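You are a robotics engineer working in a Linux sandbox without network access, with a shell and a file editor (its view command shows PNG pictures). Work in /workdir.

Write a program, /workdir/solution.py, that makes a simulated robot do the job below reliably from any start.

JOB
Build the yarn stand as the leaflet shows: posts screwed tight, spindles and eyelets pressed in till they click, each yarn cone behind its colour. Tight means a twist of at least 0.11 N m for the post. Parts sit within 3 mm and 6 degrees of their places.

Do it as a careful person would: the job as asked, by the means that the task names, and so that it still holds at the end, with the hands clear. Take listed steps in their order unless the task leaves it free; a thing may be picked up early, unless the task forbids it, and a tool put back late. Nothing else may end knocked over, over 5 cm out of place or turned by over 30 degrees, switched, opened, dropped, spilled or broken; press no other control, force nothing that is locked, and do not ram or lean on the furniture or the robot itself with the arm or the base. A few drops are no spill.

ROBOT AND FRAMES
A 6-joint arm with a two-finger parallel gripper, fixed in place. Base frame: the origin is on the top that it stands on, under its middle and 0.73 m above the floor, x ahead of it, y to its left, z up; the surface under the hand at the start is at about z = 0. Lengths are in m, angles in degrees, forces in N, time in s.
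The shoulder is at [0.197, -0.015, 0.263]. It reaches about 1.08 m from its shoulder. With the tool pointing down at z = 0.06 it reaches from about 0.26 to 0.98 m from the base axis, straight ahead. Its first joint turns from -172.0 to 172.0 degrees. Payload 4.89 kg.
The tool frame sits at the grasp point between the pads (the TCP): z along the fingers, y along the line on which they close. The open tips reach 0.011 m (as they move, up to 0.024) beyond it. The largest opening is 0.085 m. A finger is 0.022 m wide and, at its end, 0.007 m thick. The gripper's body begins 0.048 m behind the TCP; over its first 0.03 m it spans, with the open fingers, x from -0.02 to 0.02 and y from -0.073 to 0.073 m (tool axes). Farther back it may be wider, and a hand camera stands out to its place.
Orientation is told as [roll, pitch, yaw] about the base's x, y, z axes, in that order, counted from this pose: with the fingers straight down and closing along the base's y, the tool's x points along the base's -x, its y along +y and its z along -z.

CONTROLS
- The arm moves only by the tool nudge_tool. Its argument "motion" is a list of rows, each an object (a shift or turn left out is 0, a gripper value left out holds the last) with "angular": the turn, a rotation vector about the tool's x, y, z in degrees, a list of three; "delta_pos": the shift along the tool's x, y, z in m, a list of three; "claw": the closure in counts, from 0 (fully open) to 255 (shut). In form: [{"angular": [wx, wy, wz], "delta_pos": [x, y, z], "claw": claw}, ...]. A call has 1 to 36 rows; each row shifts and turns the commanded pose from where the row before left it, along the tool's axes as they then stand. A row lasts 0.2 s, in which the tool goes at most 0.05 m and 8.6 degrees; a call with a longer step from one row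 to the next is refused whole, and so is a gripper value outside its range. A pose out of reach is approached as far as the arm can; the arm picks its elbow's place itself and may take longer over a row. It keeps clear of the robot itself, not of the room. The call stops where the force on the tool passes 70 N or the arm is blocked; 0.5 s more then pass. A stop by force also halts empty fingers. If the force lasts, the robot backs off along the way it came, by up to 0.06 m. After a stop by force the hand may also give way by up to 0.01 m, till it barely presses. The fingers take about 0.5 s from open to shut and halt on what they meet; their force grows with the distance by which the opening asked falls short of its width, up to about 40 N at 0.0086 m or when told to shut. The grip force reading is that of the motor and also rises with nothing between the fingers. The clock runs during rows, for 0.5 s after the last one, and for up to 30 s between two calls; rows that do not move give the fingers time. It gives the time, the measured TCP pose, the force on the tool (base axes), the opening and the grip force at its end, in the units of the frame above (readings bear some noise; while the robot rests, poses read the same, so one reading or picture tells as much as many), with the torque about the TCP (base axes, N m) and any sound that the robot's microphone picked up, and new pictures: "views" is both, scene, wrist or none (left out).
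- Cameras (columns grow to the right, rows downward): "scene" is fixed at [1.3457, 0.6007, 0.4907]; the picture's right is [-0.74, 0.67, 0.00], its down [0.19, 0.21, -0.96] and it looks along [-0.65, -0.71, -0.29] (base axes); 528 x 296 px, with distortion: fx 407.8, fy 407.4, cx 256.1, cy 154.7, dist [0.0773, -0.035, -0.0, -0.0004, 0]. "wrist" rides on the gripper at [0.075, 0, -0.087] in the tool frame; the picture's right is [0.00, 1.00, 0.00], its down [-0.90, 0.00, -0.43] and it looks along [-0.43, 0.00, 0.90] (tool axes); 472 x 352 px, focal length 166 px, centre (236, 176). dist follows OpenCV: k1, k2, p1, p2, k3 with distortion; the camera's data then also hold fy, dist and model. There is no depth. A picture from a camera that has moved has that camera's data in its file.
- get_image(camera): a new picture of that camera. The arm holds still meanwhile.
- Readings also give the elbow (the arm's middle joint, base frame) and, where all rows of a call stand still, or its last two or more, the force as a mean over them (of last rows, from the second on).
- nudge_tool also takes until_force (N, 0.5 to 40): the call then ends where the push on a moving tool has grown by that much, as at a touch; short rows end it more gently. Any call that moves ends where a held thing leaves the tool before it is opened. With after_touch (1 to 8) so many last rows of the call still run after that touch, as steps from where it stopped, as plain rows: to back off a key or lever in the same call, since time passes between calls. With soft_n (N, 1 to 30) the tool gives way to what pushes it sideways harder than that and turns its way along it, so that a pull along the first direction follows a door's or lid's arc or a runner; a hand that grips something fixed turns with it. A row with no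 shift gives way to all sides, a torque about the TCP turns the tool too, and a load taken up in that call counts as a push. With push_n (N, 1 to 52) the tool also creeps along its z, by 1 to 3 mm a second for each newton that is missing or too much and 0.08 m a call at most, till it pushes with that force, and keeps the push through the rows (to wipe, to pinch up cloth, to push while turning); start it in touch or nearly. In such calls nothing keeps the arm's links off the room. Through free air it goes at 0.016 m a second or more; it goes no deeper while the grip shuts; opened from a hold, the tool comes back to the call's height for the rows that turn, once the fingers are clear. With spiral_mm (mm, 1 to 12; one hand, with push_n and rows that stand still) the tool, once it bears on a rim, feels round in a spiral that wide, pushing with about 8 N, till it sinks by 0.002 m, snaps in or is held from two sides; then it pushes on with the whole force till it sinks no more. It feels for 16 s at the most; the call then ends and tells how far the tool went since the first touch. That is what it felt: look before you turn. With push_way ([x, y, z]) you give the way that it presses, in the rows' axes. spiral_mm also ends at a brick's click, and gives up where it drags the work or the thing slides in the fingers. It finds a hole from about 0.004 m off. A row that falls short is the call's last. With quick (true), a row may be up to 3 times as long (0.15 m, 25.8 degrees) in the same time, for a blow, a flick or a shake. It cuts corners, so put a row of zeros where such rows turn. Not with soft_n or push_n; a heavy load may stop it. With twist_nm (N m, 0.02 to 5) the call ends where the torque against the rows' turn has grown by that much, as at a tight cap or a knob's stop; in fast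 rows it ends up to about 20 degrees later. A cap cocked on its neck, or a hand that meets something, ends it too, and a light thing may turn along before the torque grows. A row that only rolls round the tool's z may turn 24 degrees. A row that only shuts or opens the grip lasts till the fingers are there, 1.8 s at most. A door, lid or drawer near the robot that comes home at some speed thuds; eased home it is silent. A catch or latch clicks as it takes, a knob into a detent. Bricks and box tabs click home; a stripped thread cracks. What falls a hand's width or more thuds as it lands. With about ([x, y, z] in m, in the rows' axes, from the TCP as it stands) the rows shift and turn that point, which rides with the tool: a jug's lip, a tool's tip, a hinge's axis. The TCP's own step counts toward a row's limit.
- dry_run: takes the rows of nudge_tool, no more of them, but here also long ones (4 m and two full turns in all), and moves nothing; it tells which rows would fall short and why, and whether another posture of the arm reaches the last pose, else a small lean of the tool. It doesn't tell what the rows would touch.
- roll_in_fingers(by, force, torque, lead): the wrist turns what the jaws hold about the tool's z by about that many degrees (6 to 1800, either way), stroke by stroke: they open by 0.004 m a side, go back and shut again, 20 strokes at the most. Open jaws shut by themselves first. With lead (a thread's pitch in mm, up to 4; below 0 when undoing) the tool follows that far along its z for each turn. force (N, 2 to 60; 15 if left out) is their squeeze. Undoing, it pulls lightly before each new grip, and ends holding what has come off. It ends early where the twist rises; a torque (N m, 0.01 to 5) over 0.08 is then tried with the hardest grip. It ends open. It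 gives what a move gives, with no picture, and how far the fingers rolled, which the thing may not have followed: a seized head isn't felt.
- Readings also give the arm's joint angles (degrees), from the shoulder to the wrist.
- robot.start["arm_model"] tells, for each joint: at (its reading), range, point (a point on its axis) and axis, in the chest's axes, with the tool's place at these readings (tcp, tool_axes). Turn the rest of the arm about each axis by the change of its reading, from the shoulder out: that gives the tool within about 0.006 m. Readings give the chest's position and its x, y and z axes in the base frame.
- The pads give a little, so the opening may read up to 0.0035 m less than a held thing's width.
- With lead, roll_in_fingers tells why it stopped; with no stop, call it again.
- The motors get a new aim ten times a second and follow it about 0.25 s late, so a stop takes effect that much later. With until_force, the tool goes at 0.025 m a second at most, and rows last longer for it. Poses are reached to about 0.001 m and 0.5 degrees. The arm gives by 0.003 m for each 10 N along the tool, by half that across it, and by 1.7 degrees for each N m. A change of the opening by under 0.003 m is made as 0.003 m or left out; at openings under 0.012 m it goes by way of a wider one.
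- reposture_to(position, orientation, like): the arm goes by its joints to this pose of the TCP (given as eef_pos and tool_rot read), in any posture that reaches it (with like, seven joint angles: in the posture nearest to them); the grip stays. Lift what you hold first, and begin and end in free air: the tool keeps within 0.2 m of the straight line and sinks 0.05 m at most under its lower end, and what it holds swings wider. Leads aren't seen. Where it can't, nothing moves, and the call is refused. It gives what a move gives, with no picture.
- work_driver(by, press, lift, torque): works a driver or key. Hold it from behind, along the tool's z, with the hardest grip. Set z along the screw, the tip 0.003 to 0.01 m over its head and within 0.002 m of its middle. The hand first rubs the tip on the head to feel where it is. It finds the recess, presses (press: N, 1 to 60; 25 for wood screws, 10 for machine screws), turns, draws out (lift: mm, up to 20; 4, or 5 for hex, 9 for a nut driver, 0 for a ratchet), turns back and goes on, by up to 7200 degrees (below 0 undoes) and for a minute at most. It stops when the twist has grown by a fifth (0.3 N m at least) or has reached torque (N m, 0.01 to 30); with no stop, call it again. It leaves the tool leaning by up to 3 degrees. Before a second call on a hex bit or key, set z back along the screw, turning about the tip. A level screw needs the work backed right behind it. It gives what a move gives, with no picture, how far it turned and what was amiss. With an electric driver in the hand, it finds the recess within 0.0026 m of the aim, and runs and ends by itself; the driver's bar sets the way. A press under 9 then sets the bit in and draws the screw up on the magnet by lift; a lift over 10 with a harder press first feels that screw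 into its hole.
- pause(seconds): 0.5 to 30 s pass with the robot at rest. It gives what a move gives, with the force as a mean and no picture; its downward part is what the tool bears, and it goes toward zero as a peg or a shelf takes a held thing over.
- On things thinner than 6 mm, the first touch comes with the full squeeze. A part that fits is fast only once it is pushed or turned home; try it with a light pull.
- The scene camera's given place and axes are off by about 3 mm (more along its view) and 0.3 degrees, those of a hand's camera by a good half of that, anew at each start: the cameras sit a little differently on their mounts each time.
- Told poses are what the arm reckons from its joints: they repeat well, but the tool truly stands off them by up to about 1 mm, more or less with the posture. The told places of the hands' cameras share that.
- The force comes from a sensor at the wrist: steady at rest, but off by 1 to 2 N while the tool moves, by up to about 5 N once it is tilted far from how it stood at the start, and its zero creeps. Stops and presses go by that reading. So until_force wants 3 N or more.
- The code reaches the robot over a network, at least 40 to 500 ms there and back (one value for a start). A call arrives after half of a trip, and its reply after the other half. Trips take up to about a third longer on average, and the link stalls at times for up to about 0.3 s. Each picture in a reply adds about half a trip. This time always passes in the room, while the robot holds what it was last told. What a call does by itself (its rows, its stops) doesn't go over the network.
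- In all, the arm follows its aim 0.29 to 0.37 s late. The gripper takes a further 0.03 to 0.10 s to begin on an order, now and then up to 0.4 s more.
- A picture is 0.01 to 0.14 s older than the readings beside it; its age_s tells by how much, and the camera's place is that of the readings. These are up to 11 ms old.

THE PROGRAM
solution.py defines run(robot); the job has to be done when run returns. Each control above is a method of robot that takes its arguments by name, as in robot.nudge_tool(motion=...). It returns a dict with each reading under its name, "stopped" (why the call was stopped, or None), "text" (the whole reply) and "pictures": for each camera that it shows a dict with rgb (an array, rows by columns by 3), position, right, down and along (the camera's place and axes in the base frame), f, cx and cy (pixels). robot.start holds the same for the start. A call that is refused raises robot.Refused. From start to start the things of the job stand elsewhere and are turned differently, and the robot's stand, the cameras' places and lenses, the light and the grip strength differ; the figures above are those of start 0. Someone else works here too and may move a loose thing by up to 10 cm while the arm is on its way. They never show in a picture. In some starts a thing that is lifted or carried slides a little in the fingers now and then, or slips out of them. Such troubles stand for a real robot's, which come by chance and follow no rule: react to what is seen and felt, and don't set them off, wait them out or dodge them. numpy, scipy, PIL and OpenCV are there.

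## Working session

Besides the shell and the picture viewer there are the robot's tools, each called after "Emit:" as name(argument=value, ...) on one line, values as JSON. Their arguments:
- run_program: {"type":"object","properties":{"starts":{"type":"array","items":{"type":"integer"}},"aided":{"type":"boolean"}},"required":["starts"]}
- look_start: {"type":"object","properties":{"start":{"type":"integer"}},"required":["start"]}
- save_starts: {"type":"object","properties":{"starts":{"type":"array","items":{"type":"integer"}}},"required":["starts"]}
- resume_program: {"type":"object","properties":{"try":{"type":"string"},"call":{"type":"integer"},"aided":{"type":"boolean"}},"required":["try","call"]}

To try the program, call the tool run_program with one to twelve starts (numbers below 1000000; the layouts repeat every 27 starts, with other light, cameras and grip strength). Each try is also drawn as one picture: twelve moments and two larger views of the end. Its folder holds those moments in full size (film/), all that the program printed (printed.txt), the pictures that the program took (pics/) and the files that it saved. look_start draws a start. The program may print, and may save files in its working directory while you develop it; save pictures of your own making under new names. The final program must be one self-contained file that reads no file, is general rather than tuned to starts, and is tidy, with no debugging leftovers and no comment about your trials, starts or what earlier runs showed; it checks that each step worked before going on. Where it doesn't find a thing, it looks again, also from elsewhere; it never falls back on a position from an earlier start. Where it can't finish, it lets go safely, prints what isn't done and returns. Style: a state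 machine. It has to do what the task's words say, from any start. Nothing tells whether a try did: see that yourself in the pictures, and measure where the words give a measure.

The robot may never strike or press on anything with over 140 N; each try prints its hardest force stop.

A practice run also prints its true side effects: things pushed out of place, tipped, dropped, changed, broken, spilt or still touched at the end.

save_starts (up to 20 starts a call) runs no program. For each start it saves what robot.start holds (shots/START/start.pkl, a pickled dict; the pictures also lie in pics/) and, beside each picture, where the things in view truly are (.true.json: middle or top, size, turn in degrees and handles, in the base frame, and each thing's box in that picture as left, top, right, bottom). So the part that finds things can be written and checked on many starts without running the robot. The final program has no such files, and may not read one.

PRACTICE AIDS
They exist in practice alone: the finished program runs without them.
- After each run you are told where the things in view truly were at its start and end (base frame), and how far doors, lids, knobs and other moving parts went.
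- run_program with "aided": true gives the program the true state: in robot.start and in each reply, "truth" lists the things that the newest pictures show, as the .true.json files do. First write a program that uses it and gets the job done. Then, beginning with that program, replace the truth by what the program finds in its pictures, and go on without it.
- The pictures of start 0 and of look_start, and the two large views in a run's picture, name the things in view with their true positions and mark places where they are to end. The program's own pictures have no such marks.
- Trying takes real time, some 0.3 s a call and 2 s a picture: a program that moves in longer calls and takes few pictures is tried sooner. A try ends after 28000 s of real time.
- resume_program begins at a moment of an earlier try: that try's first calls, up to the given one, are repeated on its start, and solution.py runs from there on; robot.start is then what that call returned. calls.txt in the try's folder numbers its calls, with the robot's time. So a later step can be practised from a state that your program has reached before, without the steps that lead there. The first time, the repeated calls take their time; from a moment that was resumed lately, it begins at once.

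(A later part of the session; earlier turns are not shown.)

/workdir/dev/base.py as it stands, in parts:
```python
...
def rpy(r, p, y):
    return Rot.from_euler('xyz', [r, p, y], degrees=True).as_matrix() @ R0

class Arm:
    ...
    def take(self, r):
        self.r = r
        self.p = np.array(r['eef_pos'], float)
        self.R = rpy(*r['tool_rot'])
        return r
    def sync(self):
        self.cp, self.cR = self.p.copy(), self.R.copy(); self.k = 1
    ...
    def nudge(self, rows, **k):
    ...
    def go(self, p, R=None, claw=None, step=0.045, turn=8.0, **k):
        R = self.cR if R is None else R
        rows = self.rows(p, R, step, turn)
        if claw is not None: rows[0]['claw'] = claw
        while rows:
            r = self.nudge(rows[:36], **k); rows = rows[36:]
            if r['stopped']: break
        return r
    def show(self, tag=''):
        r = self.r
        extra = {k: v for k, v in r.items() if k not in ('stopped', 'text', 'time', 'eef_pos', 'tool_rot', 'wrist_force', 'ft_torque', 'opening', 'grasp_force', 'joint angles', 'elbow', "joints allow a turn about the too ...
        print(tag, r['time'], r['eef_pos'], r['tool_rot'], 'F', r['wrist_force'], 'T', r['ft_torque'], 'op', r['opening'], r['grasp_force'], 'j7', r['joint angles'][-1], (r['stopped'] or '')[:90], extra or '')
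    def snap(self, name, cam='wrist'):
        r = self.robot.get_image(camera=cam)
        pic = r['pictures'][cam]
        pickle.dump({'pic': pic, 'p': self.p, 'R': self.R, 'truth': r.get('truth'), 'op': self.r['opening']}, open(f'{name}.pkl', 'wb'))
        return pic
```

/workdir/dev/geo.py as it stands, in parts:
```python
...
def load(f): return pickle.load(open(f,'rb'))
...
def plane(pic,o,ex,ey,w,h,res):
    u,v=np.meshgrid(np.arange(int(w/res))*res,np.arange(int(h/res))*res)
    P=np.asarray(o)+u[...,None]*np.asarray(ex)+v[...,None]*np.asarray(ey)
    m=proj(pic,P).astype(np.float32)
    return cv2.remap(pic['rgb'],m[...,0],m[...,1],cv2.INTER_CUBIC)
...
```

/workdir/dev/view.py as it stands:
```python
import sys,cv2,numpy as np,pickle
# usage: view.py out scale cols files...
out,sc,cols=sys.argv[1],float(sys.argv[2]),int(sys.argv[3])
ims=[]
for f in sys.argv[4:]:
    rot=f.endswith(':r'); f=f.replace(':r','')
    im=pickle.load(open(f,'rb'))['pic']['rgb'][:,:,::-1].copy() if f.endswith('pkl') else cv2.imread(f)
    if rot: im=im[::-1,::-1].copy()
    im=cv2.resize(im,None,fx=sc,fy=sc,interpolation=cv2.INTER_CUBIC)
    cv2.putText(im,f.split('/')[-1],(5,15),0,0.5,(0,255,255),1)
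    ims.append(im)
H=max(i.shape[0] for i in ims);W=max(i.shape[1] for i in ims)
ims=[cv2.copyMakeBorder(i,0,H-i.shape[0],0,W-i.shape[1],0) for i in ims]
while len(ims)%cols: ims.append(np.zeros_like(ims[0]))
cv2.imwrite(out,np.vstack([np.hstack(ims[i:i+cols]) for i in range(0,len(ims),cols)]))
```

Emit:
run_program(starts=[0])

```text
start 0: the program ran to its end; ended at 34 s after 22 calls; force stops 0; side effects: ys post1 is still touched; picture: runs/009_start0/film.png
truly, at the start (base frame, m): cone holder middle [0.254, -0.407, 0.027], turned -146.0 degrees; yarn cone middle [0.865, -0.392, 0.051], turned -180.0 degrees; cone holder middle [0.058, -0.396, 0.019], turned 51.0 degrees; yarn cone middle [0.78, -0.292, 0.051], turned -180.0 degrees; cone holder middle [0.259, -0.544, 0.019], turned 170.0 degrees; yarn cone middle [0.78, -0.392, 0.051], turned -180.0 degrees; cone holder middle [0.176, -0.277, 0.027], turned 94.0 degrees; yarn cone middle [0.865, -0.292, 0.051], turned -180.0 degrees; guide bar middle [0.535, -0.207, 0.015], turned -180.0 degrees; post middle [0.69, -0.437, 0.095], turned -180.0 degrees; post middle [0.62, -0.437, 0.095], turned -180.0 degrees; cone spindle middle [0.295, -0.222, 0.057], turned -180.0 degrees; cone spindle middle [0.295, -0.292, 0.057], turned -180.0 degrees; cone spindle middle [0.235, -0.222, 0.057], turned -180.0 degrees; cone spindle middle [0.235, -0.292, 0.057], turned -180.0 degrees; eyelet middle [0.885, -0.21, 0.02], turned -180.0 degrees
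truly, at the end (base frame, m): cone holder middle [0.254, -0.407, 0.027], turned -146.0 degrees; yarn cone middle [0.865, -0.392, 0.051], turned 180.0 degrees; cone holder middle [0.058, -0.396, 0.019], turned 51.0 degrees; yarn cone middle [0.78, -0.292, 0.051], turned 180.0 degrees; cone holder middle [0.259, -0.544, 0.019], turned 170.0 degrees; yarn cone middle [0.78, -0.392, 0.051], turned 180.0 degrees; cone holder middle [0.176, -0.277, 0.027], turned 94.0 degrees; yarn cone middle [0.865, -0.292, 0.051], turned 180.0 degrees; guide bar middle [0.535, -0.207, 0.015], turned 180.0 degrees; post middle [0.708, -0.329, 0.108], turned -15.0 degrees; post middle [0.62, -0.437, 0.095], turned 180.0 degrees; cone spindle middle [0.295, -0.222, 0.057], turned 180.0 degrees; cone spindle middle [0.295, -0.292, 0.057], turned 180.0 degrees; cone spindle middle [0.235, -0.222, 0.057], turned 180.0 degrees; cone spindle middle [0.235, -0.292, 0.057], turned 180.0 degrees; eyelet middle [0.885, -0.21, 0.02], turned 180.0 degrees
above 6.7 [0.6898, -0.4362, 0.2398] [0.0, 0.1, -0.1] F [-0.5, -0.1, -0.2] T [0.0, -0.05, -0.01] op 0.048 0.0 j7 -44.7  
down 8.4 [0.6898, -0.4367, 0.1495] [0.0, -0.1, -0.1] F [0.0, -0.1, 0.4] T [0.0, 0.01, 0.01] op 0.048 0.1 j7 -44.7  
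grip 10.3 [0.6898, -0.4367, 0.1495] [-0.1, -0.1, -0.1] F [-0.3, 0.0, 0.3] T [-0.03, -0.02, 0.0] op 0.02 40.2 j7 -44.7  {'mean force': [-0.29, -0.03, 0.31]}
lift 12.2 [0.6898, -0.4364, 0.1904] [-0.1, -0.1, -0.1] F [-0.3, 0.1, -0.7] T [-0.03, -0.05, -0.01] op 0.02 40.2 j7 -44.7  
over 16.1 [0.7086, -0.3284, 0.1901] [-0.1, -0.1, 125.3] F [0.0, -0.1, -0.5] T [0.01, 0.0, -0.01] op 0.02 40.1 j7 -162.8  
near 17.4 [0.7084, -0.3286, 0.1742] [-0.1, -0.2, 125.2] F [-0.3, 0.2, 0.2] T [-0.03, -0.05, 0.02] op 0.02 39.5 j7 -162.7  
touch 18.5 [0.7085, -0.3286, 0.1708] [-0.1, -0.2, 125.2] F [-0.2, 0.3, 0.2] T [-0.05, -0.02, 0.02] op 0.02 40.3 j7 -162.7  
touch 19.4 [0.7086, -0.3288, 0.1687] [-0.1, -0.2, 125.2] F [0.0, 0.5, 0.2] T [-0.08, -0.01, 0.01] op 0.02 39.8 j7 -162.7  
touch 20.3 [0.7085, -0.3286, 0.1675] [-0.1, -0.1, 125.2] F [-0.1, 0.2, 0.1] T [-0.05, -0.02, 0.01] op 0.02 40.3 j7 -162.7  
touch 21.4 [0.7091, -0.3294, 0.1653] [0.0, -0.2, 125.2] F [-0.7, 0.1, 0.1] T [0.01, 0.03, 0.0] op 0.02 39.6 j7 -162.7  
touch 22.6 [0.7085, -0.329, 0.1637] [-0.1, -0.2, 125.2] F [-0.5, 0.0, 0.7] T [0.02, 0.03, 0.01] op 0.02 39.8 j7 -162.8 stopped in row 3: the force on the tool changed by as much as was asked; the commanded pos {'stopped in row 3': "the force on the tool changed by as much as was asked; the commanded pose now lies on the row's line, as far along as the tool got"}
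turn 25.0 [0.7083, -0.3291, 0.1635] [-0.1, -0.1, 45.1] F [-0.9, 0.8, 4.7] T [0.0, 0.06, 0.03] op 0.02 39.5 j7 -82.7  
turn 27.3 [0.7083, -0.3289, 0.1633] [-0.1, -0.1, -34.9] F [-0.8, 0.7, 5.1] T [0.04, 0.06, 0.03] op 0.02 39.7 j7 -2.6  
turn 29.6 [0.7085, -0.3292, 0.163] [-0.1, -0.1, -114.9] F [-0.8, 0.9, 5.0] T [0.0, 0.06, 0.02] op 0.02 40.1 j7 77.4  
turn 32.0 [0.7086, -0.3293, 0.1628] [-0.1, -0.1, 165.1] F [-1.2, 0.9, 4.9] T [-0.02, 0.0, 0.02] op 0.02 39.8 j7 157.4  
pull 34.2 [0.7085, -0.3293, 0.1628] [0.0, -0.1, 165.1] F [-0.4, 0.4, -0.7] T [-0.06, -0.02, 0.0] op 0.02 39.4 j7 157.4 stopped in row 6: the force on the tool changed by as much as was asked; the commanded pos {'stopped in row 6': "the force on the tool changed by as much as was asked; the commanded pose now lies on the row's line, as far along as the tool got"}
```

```bash
cd /workdir; cat $(ls -d runs/* | tail -1)/printed.txt | head -8
```

```text
above 6.7 [0.6898, -0.4362, 0.2398] [0.0, 0.1, -0.1] F [-0.5, -0.1, -0.2] T [0.0, -0.05, -0.01] op 0.048 0.0 j7 -44.7  
down 8.4 [0.6898, -0.4367, 0.1495] [0.0, -0.1, -0.1] F [0.0, -0.1, 0.4] T [0.0, 0.01, 0.01] op 0.048 0.1 j7 -44.7  
grip 10.3 [0.6898, -0.4367, 0.1495] [-0.1, -0.1, -0.1] F [-0.3, 0.0, 0.3] T [-0.03, -0.02, 0.0] op 0.02 40.2 j7 -44.7  {'mean force': [-0.29, -0.03, 0.31]}
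lift 12.2 [0.6898, -0.4364, 0.1904] [-0.1, -0.1, -0.1] F [-0.3, 0.1, -0.7] T [-0.03, -0.05, -0.01] op 0.02 40.2 j7 -44.7  
over 16.1 [0.7086, -0.3284, 0.1901] [-0.1, -0.1, 125.3] F [0.0, -0.1, -0.5] T [0.01, 0.0, -0.01] op 0.02 40.1 j7 -162.8  
near 17.4 [0.7084, -0.3286, 0.1742] [-0.1, -0.2, 125.2] F [-0.3, 0.2, 0.2] T [-0.03, -0.05, 0.02] op 0.02 39.5 j7 -162.7  
touch 18.5 [0.7085, -0.3286, 0.1708] [-0.1, -0.2, 125.2] F [-0.2, 0.3, 0.2] T [-0.05, -0.02, 0.02] op 0.02 40.3 j7 -162.7  
touch 19.4 [0.7086, -0.3288, 0.1687] [-0.1, -0.2, 125.2] F [0.0, 0.5, 0.2] T [-0.08, -0.01, 0.01] op 0.02 39.8 j7 -162.7  
```

```bash
cd /workdir; cat > dev/e7.py <<'E'
def run(robot):
    a = Arm(robot)
    for i in range(3):
        r = a.take(robot.roll_in_fingers(by=1800, force=25, torque=0.18, lead=1.0)); a.show('roll'); print('   ', r['text'].split('chest axes')[1].split('\n',1)[1:], r['stopped'])
        if r['stopped']: break
    a.sync(); a.snap('tight')
    a.go(a.cp + [0,0,0.07], claw=130); a.show('up')
    a.go(a.cp, rpy(0,0,-60))
    a.go([0.295, -0.292, 0.23], rpy(0,0,-90), claw=160)
    a.go([0.295, -0.292, 0.13]); a.show('above')
    a.go([0.295, -0.292, 0.09], step=0.02); a.show('down')
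    a.nudge([{'claw':255}]); a.show('grip'); a.snap('grip')
    a.go([0.295, -0.292, 0.13], step=0.02); a.show('lift'); a.snap('lift')
    H = np.array([0.5056, -0.3294])
    a.go([*H, 0.13], rpy(0,0,-90)); a.show('over')
    a.go([*H, 0.114], step=0.01); a.show('near'); a.snap('near')
    a.go([*H, 0.09], step=0.002, until_force=4); a.show('touch')
    for f in (6,6,6,6,6,6):
        a.go(a.cp - [0,0,f*0.0003], step=0.002); a.show('press')
        if a.r['wrist_force'][2] > 45: break
    a.snap('pressed')
    a.go(a.cp + [0,0,0.016], step=0.002, until_force=40); a.show('pull')
E
cat dev/base.py dev/e7.py > solution.py
```

```text
(no output)
```

Emit:
resume_program(try="runs/009_start0", call=22)

```text
start 0: the program ran to its end; ended at 150 s after 24 calls; force stops 0; side effects: ys spindle2 is still touched; picture: runs/010_start0/film.png
truly, at the start (base frame, m): cone holder middle [0.254, -0.407, 0.027], turned -146.0 degrees; yarn cone middle [0.865, -0.392, 0.051], turned -180.0 degrees; cone holder middle [0.058, -0.396, 0.019], turned 51.0 degrees; yarn cone middle [0.78, -0.292, 0.051], turned -180.0 degrees; cone holder middle [0.259, -0.544, 0.019], turned 170.0 degrees; yarn cone middle [0.78, -0.392, 0.051], turned -180.0 degrees; cone holder middle [0.176, -0.277, 0.027], turned 94.0 degrees; yarn cone middle [0.865, -0.292, 0.051], turned -180.0 degrees; guide bar middle [0.535, -0.207, 0.015], turned -180.0 degrees; post middle [0.69, -0.437, 0.095], turned -180.0 degrees; post middle [0.62, -0.437, 0.095], turned -180.0 degrees; cone spindle middle [0.295, -0.222, 0.057], turned -180.0 degrees; cone spindle middle [0.295, -0.292, 0.057], turned -180.0 degrees; cone spindle middle [0.235, -0.222, 0.057], turned -180.0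 degrees; cone spindle middle [0.235, -0.292, 0.057], turned -180.0 degrees; eyelet middle [0.885, -0.21, 0.02], turned -180.0 degrees
truly, at the end (base frame, m): cone holder middle [0.254, -0.407, 0.027], turned -146.0 degrees; yarn cone middle [0.865, -0.392, 0.051], turned 180.0 degrees; cone holder middle [0.058, -0.396, 0.019], turned 51.0 degrees; yarn cone middle [0.78, -0.292, 0.051], turned 180.0 degrees; cone holder middle [0.259, -0.544, 0.019], turned 170.0 degrees; yarn cone middle [0.78, -0.392, 0.051], turned 180.0 degrees; cone holder middle [0.176, -0.277, 0.027], turned 94.0 degrees; yarn cone middle [0.865, -0.292, 0.051], turned 180.0 degrees; guide bar middle [0.535, -0.207, 0.015], turned 180.0 degrees; post middle [0.708, -0.329, 0.105], turned -49.0 degrees; post middle [0.62, -0.437, 0.095], turned 180.0 degrees; cone spindle middle [0.295, -0.222, 0.057], turned 180.0 degrees; cone spindle middle [0.505, -0.33, 0.067], turned 180.0 degrees; cone spindle middle [0.235, -0.222, 0.057], turned 180.0 degrees; cone spindle middle [0.235, -0.292, 0.057], turned 180.0 degrees; eyelet middle [0.885, -0.21, 0.02], turned 180.0 degrees
0.7081, -0.329, 0.1592] [0.2, -0.2, -57.4] F [0.2, 0.3, 0.2] T [-0.06, 0.04, -0.01] op 0.0293 0.0 j7 19.8 the twist at the wrist rose to the torque asked for {'mean force': [0.06, 0.34, 0.17], 'fingers rolled': 204.0, 'strokes': 4}
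    ['fingers rolled: 204.0\nstrokes: 4\nstopped: the twist at the wrist rose to the torque asked for'] the twist at the wrist rose to the torque asked for
up 127.9 [0.7081, -0.3286, 0.2293] [0.2, -0.2, -57.4] F [0.2, -0.1, -0.4] T [0.0, 0.02, -0.01] op 0.0411 0.0 j7 19.9  
above 132.8 [0.2944, -0.2922, 0.1306] [-0.3, 0.0, -89.8] F [0.2, 0.0, 0.8] T [0.0, 0.03, 0.01] op 0.0312 0.0 j7 17.8  
down 134.1 [0.2945, -0.2922, 0.09] [-0.3, 0.0, -89.8] F [0.1, -0.5, 0.8] T [0.07, 0.0, 0.01] op 0.0312 0.0 j7 17.8  
grip 135.2 [0.2945, -0.2922, 0.0901] [-0.2, 0.0, -89.8] F [0.3, -0.5, 0.7] T [0.02, -0.05, 0.0] op 0.0121 39.8 j7 17.8  {'mean force': [0.17, -0.24, 1.05]}
lift 136.5 [0.2946, -0.2921, 0.1309] [-0.3, -0.1, -89.8] F [0.1, -0.1, -0.7] T [0.0, 0.01, -0.02] op 0.0121 39.8 j7 17.8  
over 138.6 [0.5056, -0.3299, 0.1302] [0.1, 0.0, -89.9] F [-0.4, -0.3, -0.6] T [0.02, -0.05, -0.01] op 0.0121 39.8 j7 39.3  
near 139.7 [0.5053, -0.33, 0.1146] [0.1, 0.0, -89.9] F [0.4, 0.2, 0.1] T [-0.03, 0.07, 0.01] op 0.0121 40.1 j7 39.3  
touch 142.5 [0.5054, -0.3302, 0.0994] [0.1, 0.0, -89.9] F [0.2, 0.2, 1.4] T [-0.03, 0.06, 0.01] op 0.0121 40.0 j7 39.3 stopped in row 10: the force on the tool changed by as much as was asked; the commanded po {'stopped in row 10': "the force on the tool changed by as much as was asked; the commanded pose now lies on the row's line, as far along as the tool got"}
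press 143.4 [0.5054, -0.3303, 0.0993] [0.1, 0.1, -89.9] F [-0.4, 1.0, 5.5] T [0.04, 0.11, 0.01] op 0.0121 39.7 j7 39.3  
press 144.3 [0.5055, -0.3303, 0.0992] [0.0, 0.1, -89.9] F [-1.1, 1.4, 8.4] T [0.1, 0.13, 0.01] op 0.0121 40.1 j7 39.3  
press 145.2 [0.5056, -0.3305, 0.0992] [0.0, 0.2, -89.9] F [-1.9, 2.3, 13.3] T [0.16, 0.17, 0.02] op 0.0121 39.8 j7 39.3  
press 146.1 [0.5057, -0.3307, 0.099] [-0.1, 0.1, -89.9] F [-2.6, 2.8, 18.1] T [0.16, 0.23, 0.01] op 0.0121 39.6 j7 39.3  
press 147.0 [0.5054, -0.3297, 0.0978] [0.1, 0.0, -89.9] F [-3.2, 5.4, 20.4] T [0.12, 0.12, 0.01] op 0.0121 40.0 j7 39.3  {'heard': 'snap'}
press 147.9 [0.5054, -0.3297, 0.0978] [0.1, 0.0, -89.9] F [-4.6, 5.1, 23.6] T [0.13, 0.13, -0.01] op 0.0121 39.9 j7 39.4  
pull 150.4 [0.5053, -0.3303, 0.0999] [-0.2, 0.0, -89.9] F [0.1, 0.1, -14.8] T [-0.07, 0.18, 0.01] op 0.0121 39.6 j7 39.4
```

```bash
cd /workdir; cat $(ls -d runs/* | tail -1)/printed.txt | head -8
```

```text
roll 94.1 [0.708, -0.329, 0.1603] [0.0, 0.9, 175.4] F [0.3, -0.2, 0.3] T [0.02, 0.05, 0.0] op 0.0293 0.1 j7 146.9  {'mean force': [0.06, -0.01, 0.04], 'fingers rolled': 890.0, 'strokes': 6}
    ['fingers rolled: 890.0\nstrokes: 6'] None
roll 126.6 [0.7081, -0.329, 0.1592] [0.2, -0.2, -57.4] F [0.2, 0.3, 0.2] T [-0.06, 0.04, -0.01] op 0.0293 0.0 j7 19.8 the twist at the wrist rose to the torque asked for {'mean force': [0.06, 0.34, 0.17], 'fingers rolled': 204.0, 'strokes': 4}
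    ['fingers rolled: 204.0\nstrokes: 4\nstopped: the twist at the wrist rose to the torque asked for'] the twist at the wrist rose to the torque asked for
up 127.9 [0.7081, -0.3286, 0.2293] [0.2, -0.2, -57.4] F [0.2, -0.1, -0.4] T [0.0, 0.02, -0.01] op 0.0411 0.0 j7 19.9  
above 132.8 [0.2944, -0.2922, 0.1306] [-0.3, 0.0, -89.8] F [0.2, 0.0, 0.8] T [0.0, 0.03, 0.01] op 0.0312 0.0 j7 17.8  
down 134.1 [0.2945, -0.2922, 0.09] [-0.3, 0.0, -89.8] F [0.1, -0.5, 0.8] T [0.07, 0.0, 0.01] op 0.0312 0.0 j7 17.8  
grip 135.2 [0.2945, -0.2922, 0.0901] [-0.2, 0.0, -89.8] F [0.3, -0.5, 0.7] T [0.02, -0.05, 0.0] op 0.0121 39.8 j7 17.8  {'mean force': [0.17, -0.24, 1.05]}
```

```bash
cd /workdir
tail -1 runs/010_start0/calls.txt; cat > dev/e8.py <<'E'
def cl(w): return int(round(255*(1-w/0.0851)))
def run(robot):
    a = Arm(robot); a.cp[2] = 0.098
    a.go(a.cp+[0,0,0.0], claw=cl(0.03))
    a.go(a.cp + [0,0,0.06])
    # holder
    a.go([0.254, -0.407, 0.15], rpy(0,0,-90), claw=cl(0.05))
    a.go([0.254, -0.407, 0.008+0.018+0.024], step=0.03); a.show('down')
    a.nudge([{'claw':255}]); a.show('grip'); a.snap('hgrip')
    a.go([0.254, -0.407, 0.175], step=0.03); a.show('lift'); a.snap('hlift')
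    H = np.array([0.5056, -0.3294])
    a.go([*H, 0.165]); a.show('over'); a.snap('hover')
    a.go([*H, 0.14], step=0.004, until_force=4); a.show('in')
    a.go([*H, 0.06], step=0.005, until_force=4); a.show('seat'); a.snap('hseat')
    a.go(a.cp, claw=cl(0.045))
    a.go([*H, 0.17]); a.snap('hdone')
    # post 2
    a.go([0.56, -0.37, 0.24], claw=110)
    a.go([0.62, -0.437, 0.24], rpy(0,0,0))
    a.go([0.62, -0.437, 0.15], step=0.03)
    a.nudge([{'claw':255}]); a.show('grip')
    a.go([0.62, -0.437, 0.19], step=0.02); a.show('lift')
    P = np.array([0.3726, -0.3294])
    a.go([0.42,-0.42, 0.19])
    a.go([*P, 0.175], rpy(0,0,100)); a.show('over')
    a.go([*P, 0.155], step=0.002, until_force=4); a.show('touch')
    for i in range(7):
        n = int((168 - a.r['joint angles'][-1]) // 22)
        a.nudge([{'angular':[0,0,22 if i < 3 else 8]}]*(n if i < 3 else 36), push_n=4, twist_nm=0.12); a.show('turn')
        if a.r['stopped']: break
        a.sync()
        a.nudge([{'claw':cl(0.03)}])
        n = int((165 + a.r['joint angles'][-1]) // 23)
        a.nudge([{'angular':[0,0,-23]}]*n+[{},{'claw':255}]); a.show('regrip')
    for i in range(3):
        a.nudge([{'angular':[0,0,1]}, {}, {}]); a.show('more')
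        if abs(a.r['ft_torque'][2]) > 0.18: break
    a.nudge([{'claw':cl(0.04)}]); a.sync()
    a.go(a.cp + [0,0,0.08])
    j = a.r['joint angles'][-1] - a.r['joint angles'][0] - 90
    a.nudge([{'angular':[0,0,-j/14]}]*14); a.show('back')
    # cone
    a.go([0.5, -0.25, 0.26], rpy(0,0,0), claw=cl(0.065))
    a.go([0.78, -0.292, 0.25])
    a.go([0.78, -0.292, 0.085], step=0.03); a.show('down')
    a.nudge([{'claw':cl(0.038)}]); a.show('grip'); a.snap('cgrip')
    a.go([0.78, -0.25, 0.21], step=0.03); a.show('lift'); a.snap('clift')
    a.go([0.55, -0.25, 0.21]);
    a.go([*H, 0.205]); a.show('over')
    a.go([*H, 0.10], step=0.005, until_force=4); a.show('seat'); a.snap('cseat')
    a.go(a.cp, claw=cl(0.065))
    a.go([*H, 0.21]); a.snap('cdone')
    # bar
    a.go([0.535, -0.207, 0.21], claw=cl(0.055))
    a.go([0.535, -0.207, 0.008+0.002+0.024], step=0.03); a.show('down')
    a.nudge([{'claw':255}]); a.show('grip'); a.snap('bgrip')
    a.go([0.535, -0.207, 0.225], step=0.03); a.show('lift'); a.snap('blift')
    B = np.array([0.5406, -0.3294])
    a.go([*B, 0.22], step=0.03); a.show('over'); a.snap('bover')
    a.go([*B, 0.185], step=0.002, until_force=4); a.show('seat'); a.snap('bseat')
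E
cat dev/base.py dev/e8.py > solution.py
```

```text
46 150.4 s nudge_tool
```

Emit:
resume_program(try="runs/010_start0", call=46)

```text
start 0: the program ran to its end; ended at 278 s after 67 calls; force stops 0; side effects: ys bar is still touched; picture: runs/011_start0/film.png
truly, at the start (base frame, m): cone holder middle [0.254, -0.407, 0.027], turned -146.0 degrees; yarn cone middle [0.865, -0.392, 0.051], turned -180.0 degrees; cone holder middle [0.058, -0.396, 0.019], turned 51.0 degrees; yarn cone middle [0.78, -0.292, 0.051], turned -180.0 degrees; cone holder middle [0.259, -0.544, 0.019], turned 170.0 degrees; yarn cone middle [0.78, -0.392, 0.051], turned -180.0 degrees; cone holder middle [0.176, -0.277, 0.027], turned 94.0 degrees; yarn cone middle [0.865, -0.292, 0.051], turned -180.0 degrees; guide bar middle [0.535, -0.207, 0.015], turned -180.0 degrees; post middle [0.69, -0.437, 0.095], turned -180.0 degrees; post middle [0.62, -0.437, 0.095], turned -180.0 degrees; cone spindle middle [0.295, -0.222, 0.057], turned -180.0 degrees; cone spindle middle [0.295, -0.292, 0.057], turned -180.0 degrees; cone spindle middle [0.235, -0.222, 0.057], turned -180.0 degrees; cone spindle middle [0.235, -0.292, 0.057], turned -180.0 degrees; eyelet middle [0.885, -0.21, 0.02], turned -180.0 degrees
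truly, at the end (base frame, m): cone holder middle [0.505, -0.329, 0.049], turned -151.0 degrees; yarn cone middle [0.865, -0.392, 0.051], turned 180.0 degrees; cone holder middle [0.058, -0.396, 0.019], turned 51.0 degrees; yarn cone middle [0.506, -0.329, 0.081], turned 180.0 degrees; cone holder middle [0.259, -0.544, 0.019], turned 170.0 degrees; yarn cone middle [0.78, -0.392, 0.051], turned 180.0 degrees; cone holder middle [0.176, -0.277, 0.027], turned 94.0 degrees; yarn cone middle [0.865, -0.292, 0.051], turned 180.0 degrees; guide bar middle [0.541, -0.329, 0.177], turned 180.0 degrees; post middle [0.709, -0.329, 0.105], turned -49.0 degrees; post middle [0.373, -0.33, 0.105], turned -74.0 degrees; cone spindle middle [0.295, -0.222, 0.057], turned 180.0 degrees; cone spindle middle [0.235, -0.222, 0.057], turned 180.0 degrees; cone spindle middle [0.235, -0.292, 0.057], turned 180.0 degrees; eyelet middle [0.885, -0.21, 0.02], turned 180.0 degrees; eyelet middle [0.845, -0.21, 0.02], turned 180.0 degrees
he amount asked; the commanded pose is now the meas {'stopped in row 26': 'the torque grew by the amount asked; the commanded pose is now the measured one'}
more 235.5 [0.3726, -0.3298, 0.1565] [0.0, -0.2, -110.8] F [-0.1, 0.1, 0.5] T [0.01, 0.0, 0.11] op 0.0196 39.5 j7 47.2  {'mean force': [-0.04, 0.02, 0.48]}
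more 236.8 [0.3726, -0.3298, 0.1565] [0.0, -0.2, -111.8] F [-0.3, 0.1, 0.5] T [-0.01, -0.04, 0.18] op 0.02 40.3 j7 48.2  {'mean force': [-0.2, 0.13, 0.4]}
more 238.1 [0.3726, -0.3298, 0.1565] [0.0, -0.2, -112.9] F [-0.3, 0.0, 0.4] T [0.0, -0.03, 0.15] op 0.02 40.2 j7 49.3  {'mean force': [-0.38, 0.2, 0.37]}
back 243.8 [0.3728, -0.3299, 0.2361] [0.0, -0.2, -90.2] F [0.0, 0.0, 0.2] T [0.01, 0.0, -0.01] op 0.0405 0.0 j7 26.7  
down 250.9 [0.7803, -0.2917, 0.0853] [0.0, 0.0, -0.1] F [0.2, 0.3, 0.6] T [-0.03, 0.03, 0.01] op 0.0651 0.0 j7 -31.9  
grip 252.0 [0.7802, -0.2917, 0.0855] [0.0, 0.0, -0.1] F [-0.4, -0.4, 1.3] T [0.01, 0.01, 0.0] op 0.0405 7.8 j7 -31.9  {'mean force': [-0.2, 0.03, 1.25]}
lift 253.9 [0.7796, -0.2496, 0.2108] [0.0, 0.0, -0.1] F [-0.2, -0.3, -0.7] T [0.05, -0.03, -0.02] op 0.0405 7.7 j7 -29.2  
over 257.3 [0.5057, -0.3299, 0.2053] [0.2, -0.1, -0.1] F [-0.4, 0.4, -0.3] T [-0.07, -0.04, 0.0] op 0.0405 7.6 j7 -50.5  
seat 262.1 [0.5062, -0.3293, 0.115] [0.0, 0.0, -0.1] F [0.2, 0.1, 0.4] T [-0.02, 0.04, 0.0] op 0.0405 7.9 j7 -50.4 stopped in row 21: the force on the tool changed by as much as was asked; the commanded po {'stopped in row 21': "the force on the tool changed by as much as was asked; the commanded pose now lies on the row's line, as far along as the tool got"}
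down 268.1 [0.5349, -0.2062, 0.0342] [0.1, 0.0, -0.1] F [0.0, 0.0, 0.4] T [0.0, 0.0, 0.0] op 0.0552 0.1 j7 -38.4  
grip 269.4 [0.5349, -0.2063, 0.0342] [0.0, 0.0, -0.1] F [-1.0, 0.6, 1.0] T [-0.04, -0.3, 0.07] op 0.0299 40.1 j7 -38.4  {'mean force': [-0.25, 0.19, 0.88]}
lift 271.7 [0.5353, -0.2068, 0.2255] [0.0, 0.0, -0.1] F [-0.2, 0.0, -1.2] T [0.0, -0.03, -0.02] op 0.0299 39.8 j7 -38.5  
over 273.6 [0.5408, -0.3292, 0.2203] [0.0, 0.0, -0.1] F [-0.6, 0.1, -0.9] T [-0.02, -0.07, -0.01] op 0.0299 39.9 j7 -47.7  
seat 277.4 [0.5408, -0.3297, 0.1964] [0.0, 0.0, 0.0] F [-0.2, -0.1, 0.9] T [0.0, 0.0, 0.01] op 0.0299 40.0 j7 -47.7 stopped in row 15: the force on the tool changed by as much as was asked; the commanded po {'stopped in row 15': "the force on the tool changed by as much as was asked; the commanded pose now lies on the row's line, as far along as the tool got"}
```

```bash
cd /workdir; cat $(ls -d runs/* | tail -1)/printed.txt | head -26 | cut -c1-190
```

```text
down 157.3 [0.254, -0.4062, 0.052] [0.2, 0.3, -90.4] F [-0.2, 0.1, 0.4] T [-0.02, -0.03, 0.0] op 0.0504 0.0 j7 8.4  
grip 159.0 [0.2539, -0.4061, 0.0522] [0.2, 0.3, -90.4] F [0.1, -0.6, 0.4] T [0.05, 0.02, 0.0] op 0.0229 39.5 j7 8.4  {'mean force': [-0.01, -0.15, 0.56]}
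lift 160.9 [0.2544, -0.4056, 0.1772] [0.2, 0.3, -90.4] F [-0.1, -0.3, -0.5] T [0.02, -0.01, -0.02] op 0.0229 40.0 j7 8.5  
over 163.1 [0.5062, -0.3285, 0.1661] [0.2, 0.3, -90.4] F [-0.5, -0.1, -0.1] T [-0.01, -0.07, 0.0] op 0.0229 39.4 j7 39.8  
in 165.6 [0.5054, -0.329, 0.1403] [0.2, 0.3, -90.4] F [-0.2, -0.1, 0.5] T [-0.06, 0.06, 0.01] op 0.0229 39.7 j7 39.8  
seat 167.9 [0.5057, -0.3289, 0.1126] [0.1, 0.3, -90.4] F [-0.6, -0.5, 0.0] T [-0.01, 0.04, -0.01] op 0.0229 39.2 j7 39.8 stopped in row 8: the force on the tool changed by as much as was ask
grip 177.4 [0.6213, -0.4365, 0.1507] [-0.2, 0.2, 0.0] F [-0.6, 0.2, 2.7] T [-0.04, 0.01, -0.01] op 0.02 40.1 j7 -48.7  {'mean force': [-0.47, 0.06, 1.53]}
lift 178.6 [0.6201, -0.437, 0.1899] [-0.1, 0.2, 0.0] F [-0.1, 0.0, -0.6] T [-0.01, 0.0, -0.02] op 0.02 40.1 j7 -48.8  
over 183.6 [0.3724, -0.329, 0.1745] [0.1, 0.0, 100.0] F [0.3, -0.6, -0.1] T [0.07, 0.03, -0.01] op 0.02 39.8 j7 -163.5  
touch 185.5 [0.372, -0.3288, 0.1648] [0.1, -0.1, 99.9] F [-0.2, 0.2, 1.3] T [0.04, 0.03, -0.01] op 0.02 39.8 j7 -163.6 stopped in row 7: the force on the tool changed by as much as was asked
turn 190.0 [0.3717, -0.3289, 0.164] [0.1, -0.1, 129.8] F [-4.2, -0.3, 1.7] T [0.19, 0.07, 0.01] op 0.02 40.0 j7 166.6  
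regrip 195.9 [0.3726, -0.3297, 0.1636] [0.0, -0.1, 92.1] F [-1.2, -0.4, 0.3] T [0.0, 0.06, 0.0] op 0.0196 39.0 j7 -155.9  {'mean force': [-0.44, -0.3, 0.35]}
turn 199.7 [0.3722, -0.3296, 0.1628] [0.1, -0.1, 144.0] F [-0.5, 0.0, 3.3] T [0.03, 0.0, 0.01] op 0.0196 39.8 j7 152.4  
regrip 205.1 [0.3727, -0.3291, 0.1616] [0.1, -0.1, 83.3] F [-1.9, 0.0, 0.5] T [0.0, 0.03, -0.04] op 0.0196 39.7 j7 -146.9  {'mean force': [-1.03, 0.07, 0.42]}
turn 209.3 [0.3721, -0.3293, 0.1605] [0.1, -0.1, 135.0] F [-2.9, 2.4, 4.3] T [0.02, -0.01, 0.01] op 0.0196 39.5 j7 161.3  
regrip 215.3 [0.3725, -0.3297, 0.1594] [0.1, -0.1, 97.2] F [-1.9, -0.1, 0.4] T [-0.04, 0.08, 0.01] op 0.02 39.5 j7 -160.8  {'mean force': [-1.06, 0.02, 0.46]}
turn 223.2 [0.3724, -0.3299, 0.1585] [0.0, -0.1, 169.0] F [-1.1, 0.4, 3.6] T [0.01, -0.02, 0.02] op 0.02 39.7 j7 127.3  
regrip 228.3 [0.3725, -0.3298, 0.1572] [0.0, -0.1, 85.1] F [-1.2, 0.0, 1.2] T [-0.04, 0.01, 0.0] op 0.02 39.8 j7 -148.8  {'mean force': [-0.72, 0.04, 0.85]}
turn 234.2 [0.3726, -0.3299, 0.1565] [0.0, -0.2, -110.6] F [0.2, 0.1, 0.8] T [0.04, -0.01, -0.18] op 0.0196 39.9 j7 47.0 stopped in row 26: the torque grew by the amount asked; the commanded
more 235.5 [0.3726, -0.3298, 0.1565] [0.0, -0.2, -110.8] F [-0.1, 0.1, 0.5] T [0.01, 0.0, 0.11] op 0.0196 39.5 j7 47.2  {'mean force': [-0.04, 0.02, 0.48]}
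more 236.8 [0.3726, -0.3298, 0.1565] [0.0, -0.2, -111.8] F [-0.3, 0.1, 0.5] T [-0.01, -0.04, 0.18] op 0.02 40.3 j7 48.2  {'mean force': [-0.2, 0.13, 0.4]}
more 238.1 [0.3726, -0.3298, 0.1565] [0.0, -0.2, -112.9] F [-0.3, 0.0, 0.4] T [0.0, -0.03, 0.15] op 0.02 40.2 j7 49.3  {'mean force': [-0.38, 0.2, 0.37]}
back 243.8 [0.3728, -0.3299, 0.2361] [0.0, -0.2, -90.2] F [0.0, 0.0, 0.2] T [0.01, 0.0, -0.01] op 0.0405 0.0 j7 26.7  
down 250.9 [0.7803, -0.2917, 0.0853] [0.0, 0.0, -0.1] F [0.2, 0.3, 0.6] T [-0.03, 0.03, 0.01] op 0.0651 0.0 j7 -31.9  
grip 252.0 [0.7802, -0.2917, 0.0855] [0.0, 0.0, -0.1] F [-0.4, -0.4, 1.3] T [0.01, 0.01, 0.0] op 0.0405 7.8 j7 -31.9  {'mean force': [-0.2, 0.03, 1.25]}
lift 253.9 [0.7796, -0.2496, 0.2108] [0.0, 0.0, -0.1] F [-0.2, -0.3, -0.7] T [0.05, -0.03, -0.02] op 0.0405 7.7 j7 -29.2  
```

```bash
cd /workdir
R=runs/011_start0; python3 dev/view.py dev/v.png 1.0 4 $R/{hgrip,hlift,hover,hseat,hdone,cgrip,clift,cseat,cdone,blift,bover,bseat}.pkl
```

```text
(no output)
```

View /workdir/dev/v.png

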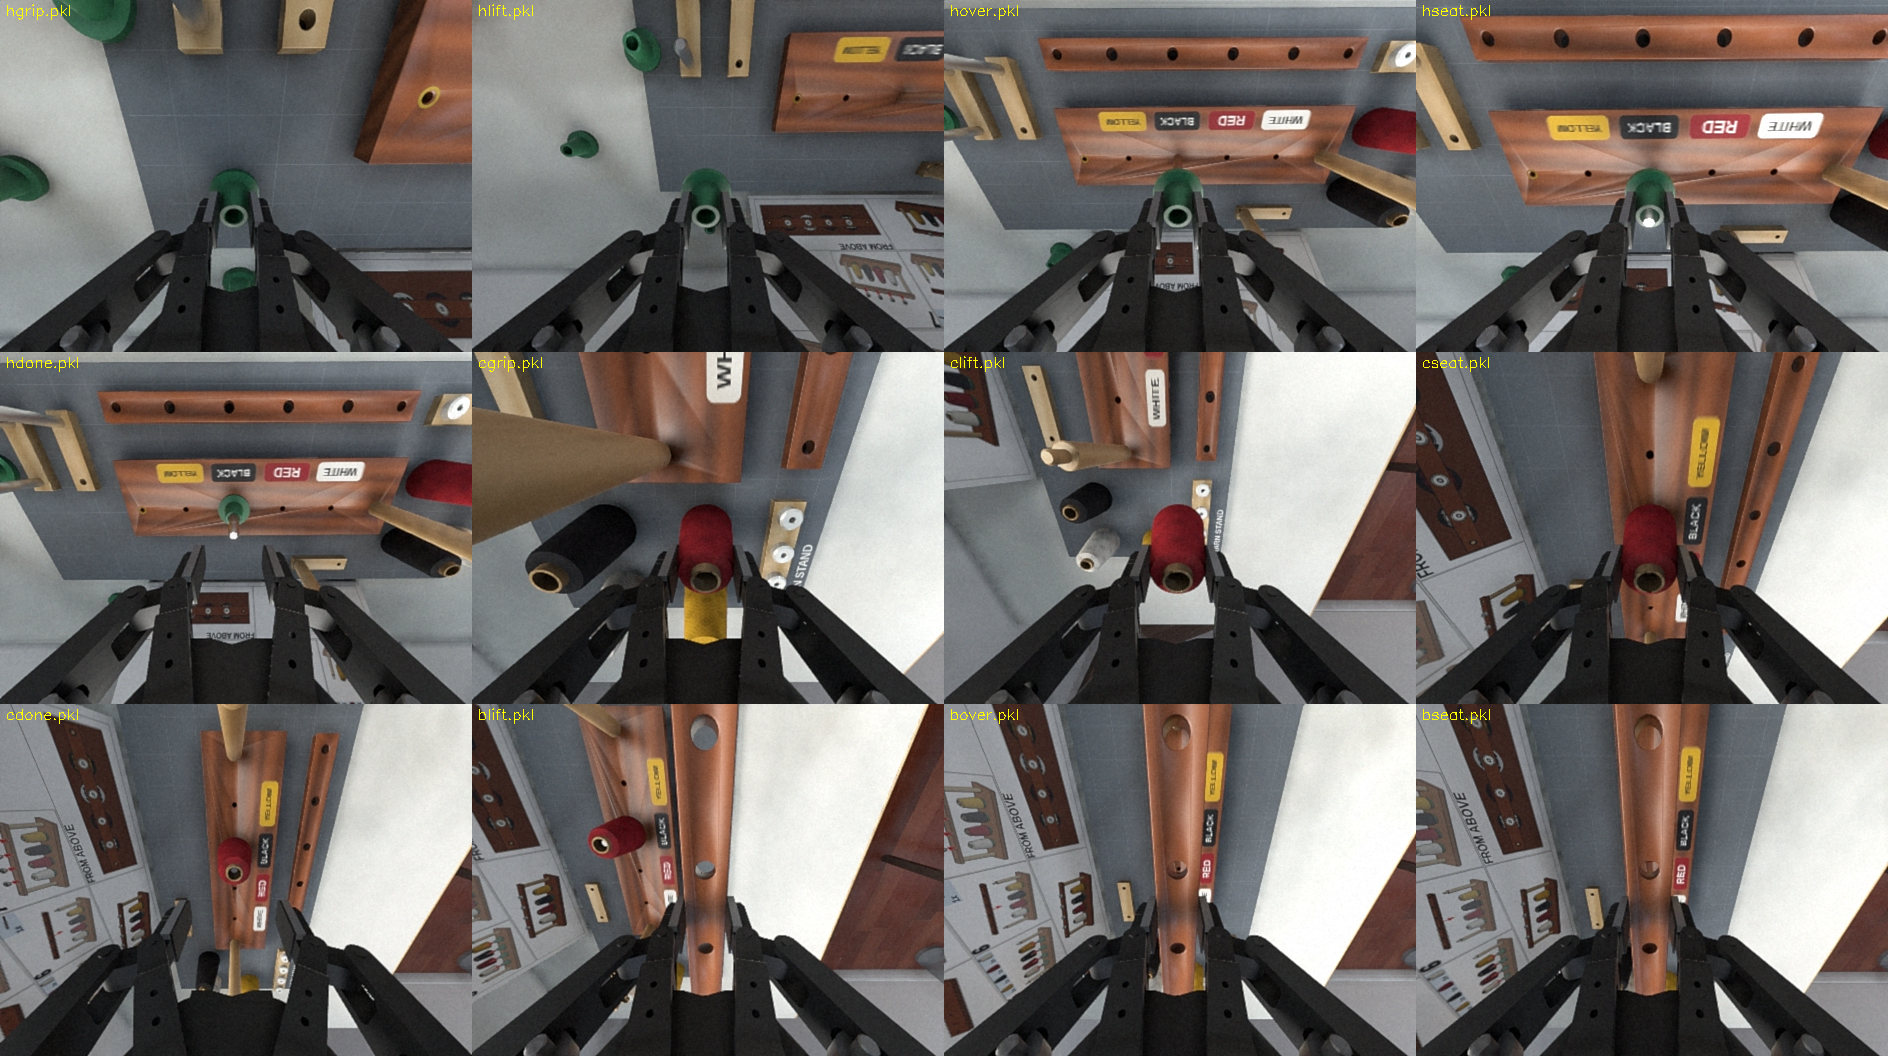

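```bash
cd /workdir; tail -1 runs/011_start0/calls.txt; cat > dev/e9.py <<'E'
def cl(w): return int(round(255*(1-w/0.0851)))
def run(robot):
    a = Arm(robot)
    a.go(a.cp, claw=cl(0.05))
    a.go([0.5406,-0.3294,0.25]); a.snap('bar0')
    a.go([0.62,-0.3294,0.25]); a.snap('bar1')
    a.go([0.765,-0.21,0.25], claw=cl(0.04))
    a.go([0.765,-0.21,0.09]); a.snap('e0')
    a.go([0.765,-0.21,0.020+0.0015+0.024], step=0.02); a.show('down')
    a.nudge([{'claw':255}]); a.show('grip'); a.snap('egrip')
    a.go([0.765,-0.21,0.24], step=0.04); a.show('lift'); a.snap('elift')
    H = np.array([0.5406+0.035,-0.3294])
    a.go([*H,0.226]); a.show('over'); a.snap('eover')
    a.go([*H, 0.20], step=0.002, until_force=4); a.show('touch'); a.snap('etouch')
    for f in (7,)*7:
        a.go(a.cp - [0,0,f*0.0003], step=0.002); a.show('press')
        if a.r['wrist_force'][2] > 45 or 'heard' in a.r: break
    a.snap('pressed')
    a.go(a.cp + [0,0,a.r['wrist_force'][2]*0.0003]); a.show('relax')
    a.go(a.cp, claw=cl(0.04))
    a.go([*H,0.26]); a.snap('edone')
    a.go([0.8,0.1,0.26], rpy(0,0,-42), claw=0); a.snap('hand0','scene')
    a.go([0.8,0.1,0.26], rpy(0,0,48)); a.snap('hand1','scene')
    a.go([0.8,0.1,0.26], rpy(0,0,48), claw=cl(0.02)); a.snap('hand2','scene')
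E
cat dev/base.py dev/e9.py > solution.py
```

```text
113 277.6 s get_image
```

Emit:
resume_program(try="runs/011_start0", call=113)

```text
start 0: the program ran to its end; ended at 324 s after 35 calls; force stops 0; side effects: none; picture: runs/012_start0/film.png
truly, at the start (base frame, m): cone holder middle [0.254, -0.407, 0.027], turned -146.0 degrees; yarn cone middle [0.865, -0.392, 0.051], turned -180.0 degrees; cone holder middle [0.058, -0.396, 0.019], turned 51.0 degrees; yarn cone middle [0.78, -0.292, 0.051], turned -180.0 degrees; cone holder middle [0.259, -0.544, 0.019], turned 170.0 degrees; yarn cone middle [0.78, -0.392, 0.051], turned -180.0 degrees; cone holder middle [0.176, -0.277, 0.027], turned 94.0 degrees; yarn cone middle [0.865, -0.292, 0.051], turned -180.0 degrees; guide bar middle [0.535, -0.207, 0.015], turned -180.0 degrees; post middle [0.69, -0.437, 0.095], turned -180.0 degrees; post middle [0.62, -0.437, 0.095], turned -180.0 degrees; cone spindle middle [0.295, -0.222, 0.057], turned -180.0 degrees; cone spindle middle [0.295, -0.292, 0.057], turned -180.0 degrees; cone spindle middle [0.235, -0.222, 0.057], turned -180.0 degrees; cone spindle middle [0.235, -0.292, 0.057], turned -180.0 degrees; eyelet middle [0.885, -0.21, 0.02], turned -180.0 degrees
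truly, at the end (base frame, m): cone holder middle [0.504, -0.34, 0.049], turned -149.0 degrees; yarn cone middle [0.865, -0.392, 0.051], turned -180.0 degrees; cone holder middle [0.058, -0.396, 0.019], turned 51.0 degrees; yarn cone middle [0.781, -0.292, 0.051], turned -177.0 degrees; cone holder middle [0.259, -0.544, 0.019], turned 170.0 degrees; yarn cone middle [0.78, -0.392, 0.051], turned -180.0 degrees; cone holder middle [0.176, -0.277, 0.027], turned 94.0 degrees; yarn cone middle [0.865, -0.292, 0.051], turned -180.0 degrees; guide bar middle [0.55, -0.286, 0.037], turned -169.0 degrees; post middle [0.707, -0.33, 0.105], turned -46.0 degrees; post middle [0.371, -0.346, 0.105], turned -68.0 degrees; cone spindle middle [0.295, -0.222, 0.057], turned -180.0 degrees; cone spindle middle [0.504, -0.34, 0.065], turned -177.0 degrees; cone spindle middle [0.235, -0.222, 0.057], turned -180.0 degrees; cone spindle middle [0.235, -0.292, 0.057], turned -180.0 degrees; eyelet middle [0.885, -0.21, 0.02], turned -180.0 degrees
down 293.9 [0.7646, -0.2093, 0.0462] [0.0, 0.0, 3.8] F [-0.7, 0.1, 0.8] T [-0.03, -0.1, 0.0] op 0.04 0.1 j7 -30.8  
grip 295.1 [0.7646, -0.2096, 0.0466] [-0.1, 0.0, 3.8] F [-0.7, -1.9, 1.4] T [0.0, -0.07, -0.01] op 0.022 40.2 j7 -30.8  {'mean force': [-0.62, -0.92, 1.13]}
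lift 297.0 [0.7651, -0.2093, 0.2403] [0.0, 0.0, 3.8] F [-0.2, -0.2, 0.1] T [0.02, -0.02, -0.01] op 0.022 39.8 j7 -30.8  
over 299.7 [0.5761, -0.3284, 0.2262] [0.0, 0.0, 3.8] F [0.1, 0.1, -0.1] T [-0.01, 0.02, -0.01] op 0.022 39.7 j7 -48.9  
touch 304.2 [0.5759, -0.3297, 0.1993] [0.0, 0.0, 3.8] F [0.2, 0.1, 0.6] T [-0.02, 0.04, 0.0] op 0.022 40.1 j7 -49.0  
press 305.5 [0.5759, -0.3297, 0.1976] [0.0, 0.0, 3.8] F [-0.1, 0.2, 0.4] T [-0.04, 0.0, -0.01] op 0.022 39.9 j7 -49.0  
press 306.6 [0.5759, -0.3296, 0.1954] [0.0, 0.0, 3.8] F [0.4, -0.1, 0.4] T [0.0, 0.05, 0.0] op 0.022 39.6 j7 -49.0  
press 307.7 [0.5757, -0.3295, 0.1931] [0.0, 0.0, 3.8] F [-0.2, -0.2, 0.6] T [0.03, -0.01, 0.0] op 0.022 39.8 j7 -49.0  
press 308.8 [0.5757, -0.3294, 0.1914] [0.0, 0.0, 3.8] F [-0.3, -0.2, 0.6] T [0.01, -0.04, 0.01] op 0.022 39.4 j7 -49.0  
press 309.9 [0.5757, -0.3293, 0.1902] [0.0, 0.0, 3.8] F [-0.3, 0.1, 0.5] T [-0.02, -0.03, 0.01] op 0.022 40.1 j7 -49.0  
press 311.0 [0.5758, -0.3294, 0.188] [0.0, 0.0, 3.8] F [-0.2, 0.1, 0.5] T [-0.02, -0.02, 0.0] op 0.022 40.1 j7 -49.0  
press 312.1 [0.5759, -0.3294, 0.1862] [0.0, 0.0, 3.8] F [-0.1, -0.1, 0.3] T [0.02, -0.01, 0.01] op 0.022 40.1 j7 -49.0  
relax 313.2 [0.5758, -0.3294, 0.1863] [0.0, 0.0, 3.8] F [-0.2, -0.3, 0.4] T [0.04, -0.02, 0.0] op 0.022 39.9 j7 -49.0
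```

```bash
cd /workdir; R=$(ls -d runs/* | tail -1); cat $R/printed.txt | head -4 | cut -c1-190; python3 - $R <<'E'
import sys; sys.path.insert(0,'dev')
from geo import *
R=sys.argv[1]+'/'
ims=[]
for n in ('hand0','hand1','hand2'):
    d=load(R+n+'.pkl'); ex=d['R'][:,0 if n=='hand0' else 1]; ez=d['R'][:,2]
    im=plane(d['pic'],d['p']-0.15*ex-0.35*ez,ex,ez,0.3,0.4,0.0005)[:,:,::-1].copy()
    im=cv2.convertScaleAbs(im,alpha=1.6)
    for i in range(0,600,100):
        for j in range(0,800,100): cv2.drawMarker(im,(i,j),(0,255,255),0,7)
    ims.append(im)
cv2.imwrite('dev/v2.png',np.hstack(ims))
E
python3 dev/view.py dev/v.png 1.0 4 $R/{bar0,bar1,e0,egrip,eover,etouch,pressed,edone}.pkl
```

```text
down 293.9 [0.7646, -0.2093, 0.0462] [0.0, 0.0, 3.8] F [-0.7, 0.1, 0.8] T [-0.03, -0.1, 0.0] op 0.04 0.1 j7 -30.8  
grip 295.1 [0.7646, -0.2096, 0.0466] [-0.1, 0.0, 3.8] F [-0.7, -1.9, 1.4] T [0.0, -0.07, -0.01] op 0.022 40.2 j7 -30.8  {'mean force': [-0.62, -0.92, 1.13]}
lift 297.0 [0.7651, -0.2093, 0.2403] [0.0, 0.0, 3.8] F [-0.2, -0.2, 0.1] T [0.02, -0.02, -0.01] op 0.022 39.8 j7 -30.8  
over 299.7 [0.5761, -0.3284, 0.2262] [0.0, 0.0, 3.8] F [0.1, 0.1, -0.1] T [-0.01, 0.02, -0.01] op 0.022 39.7 j7 -48.9  
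```

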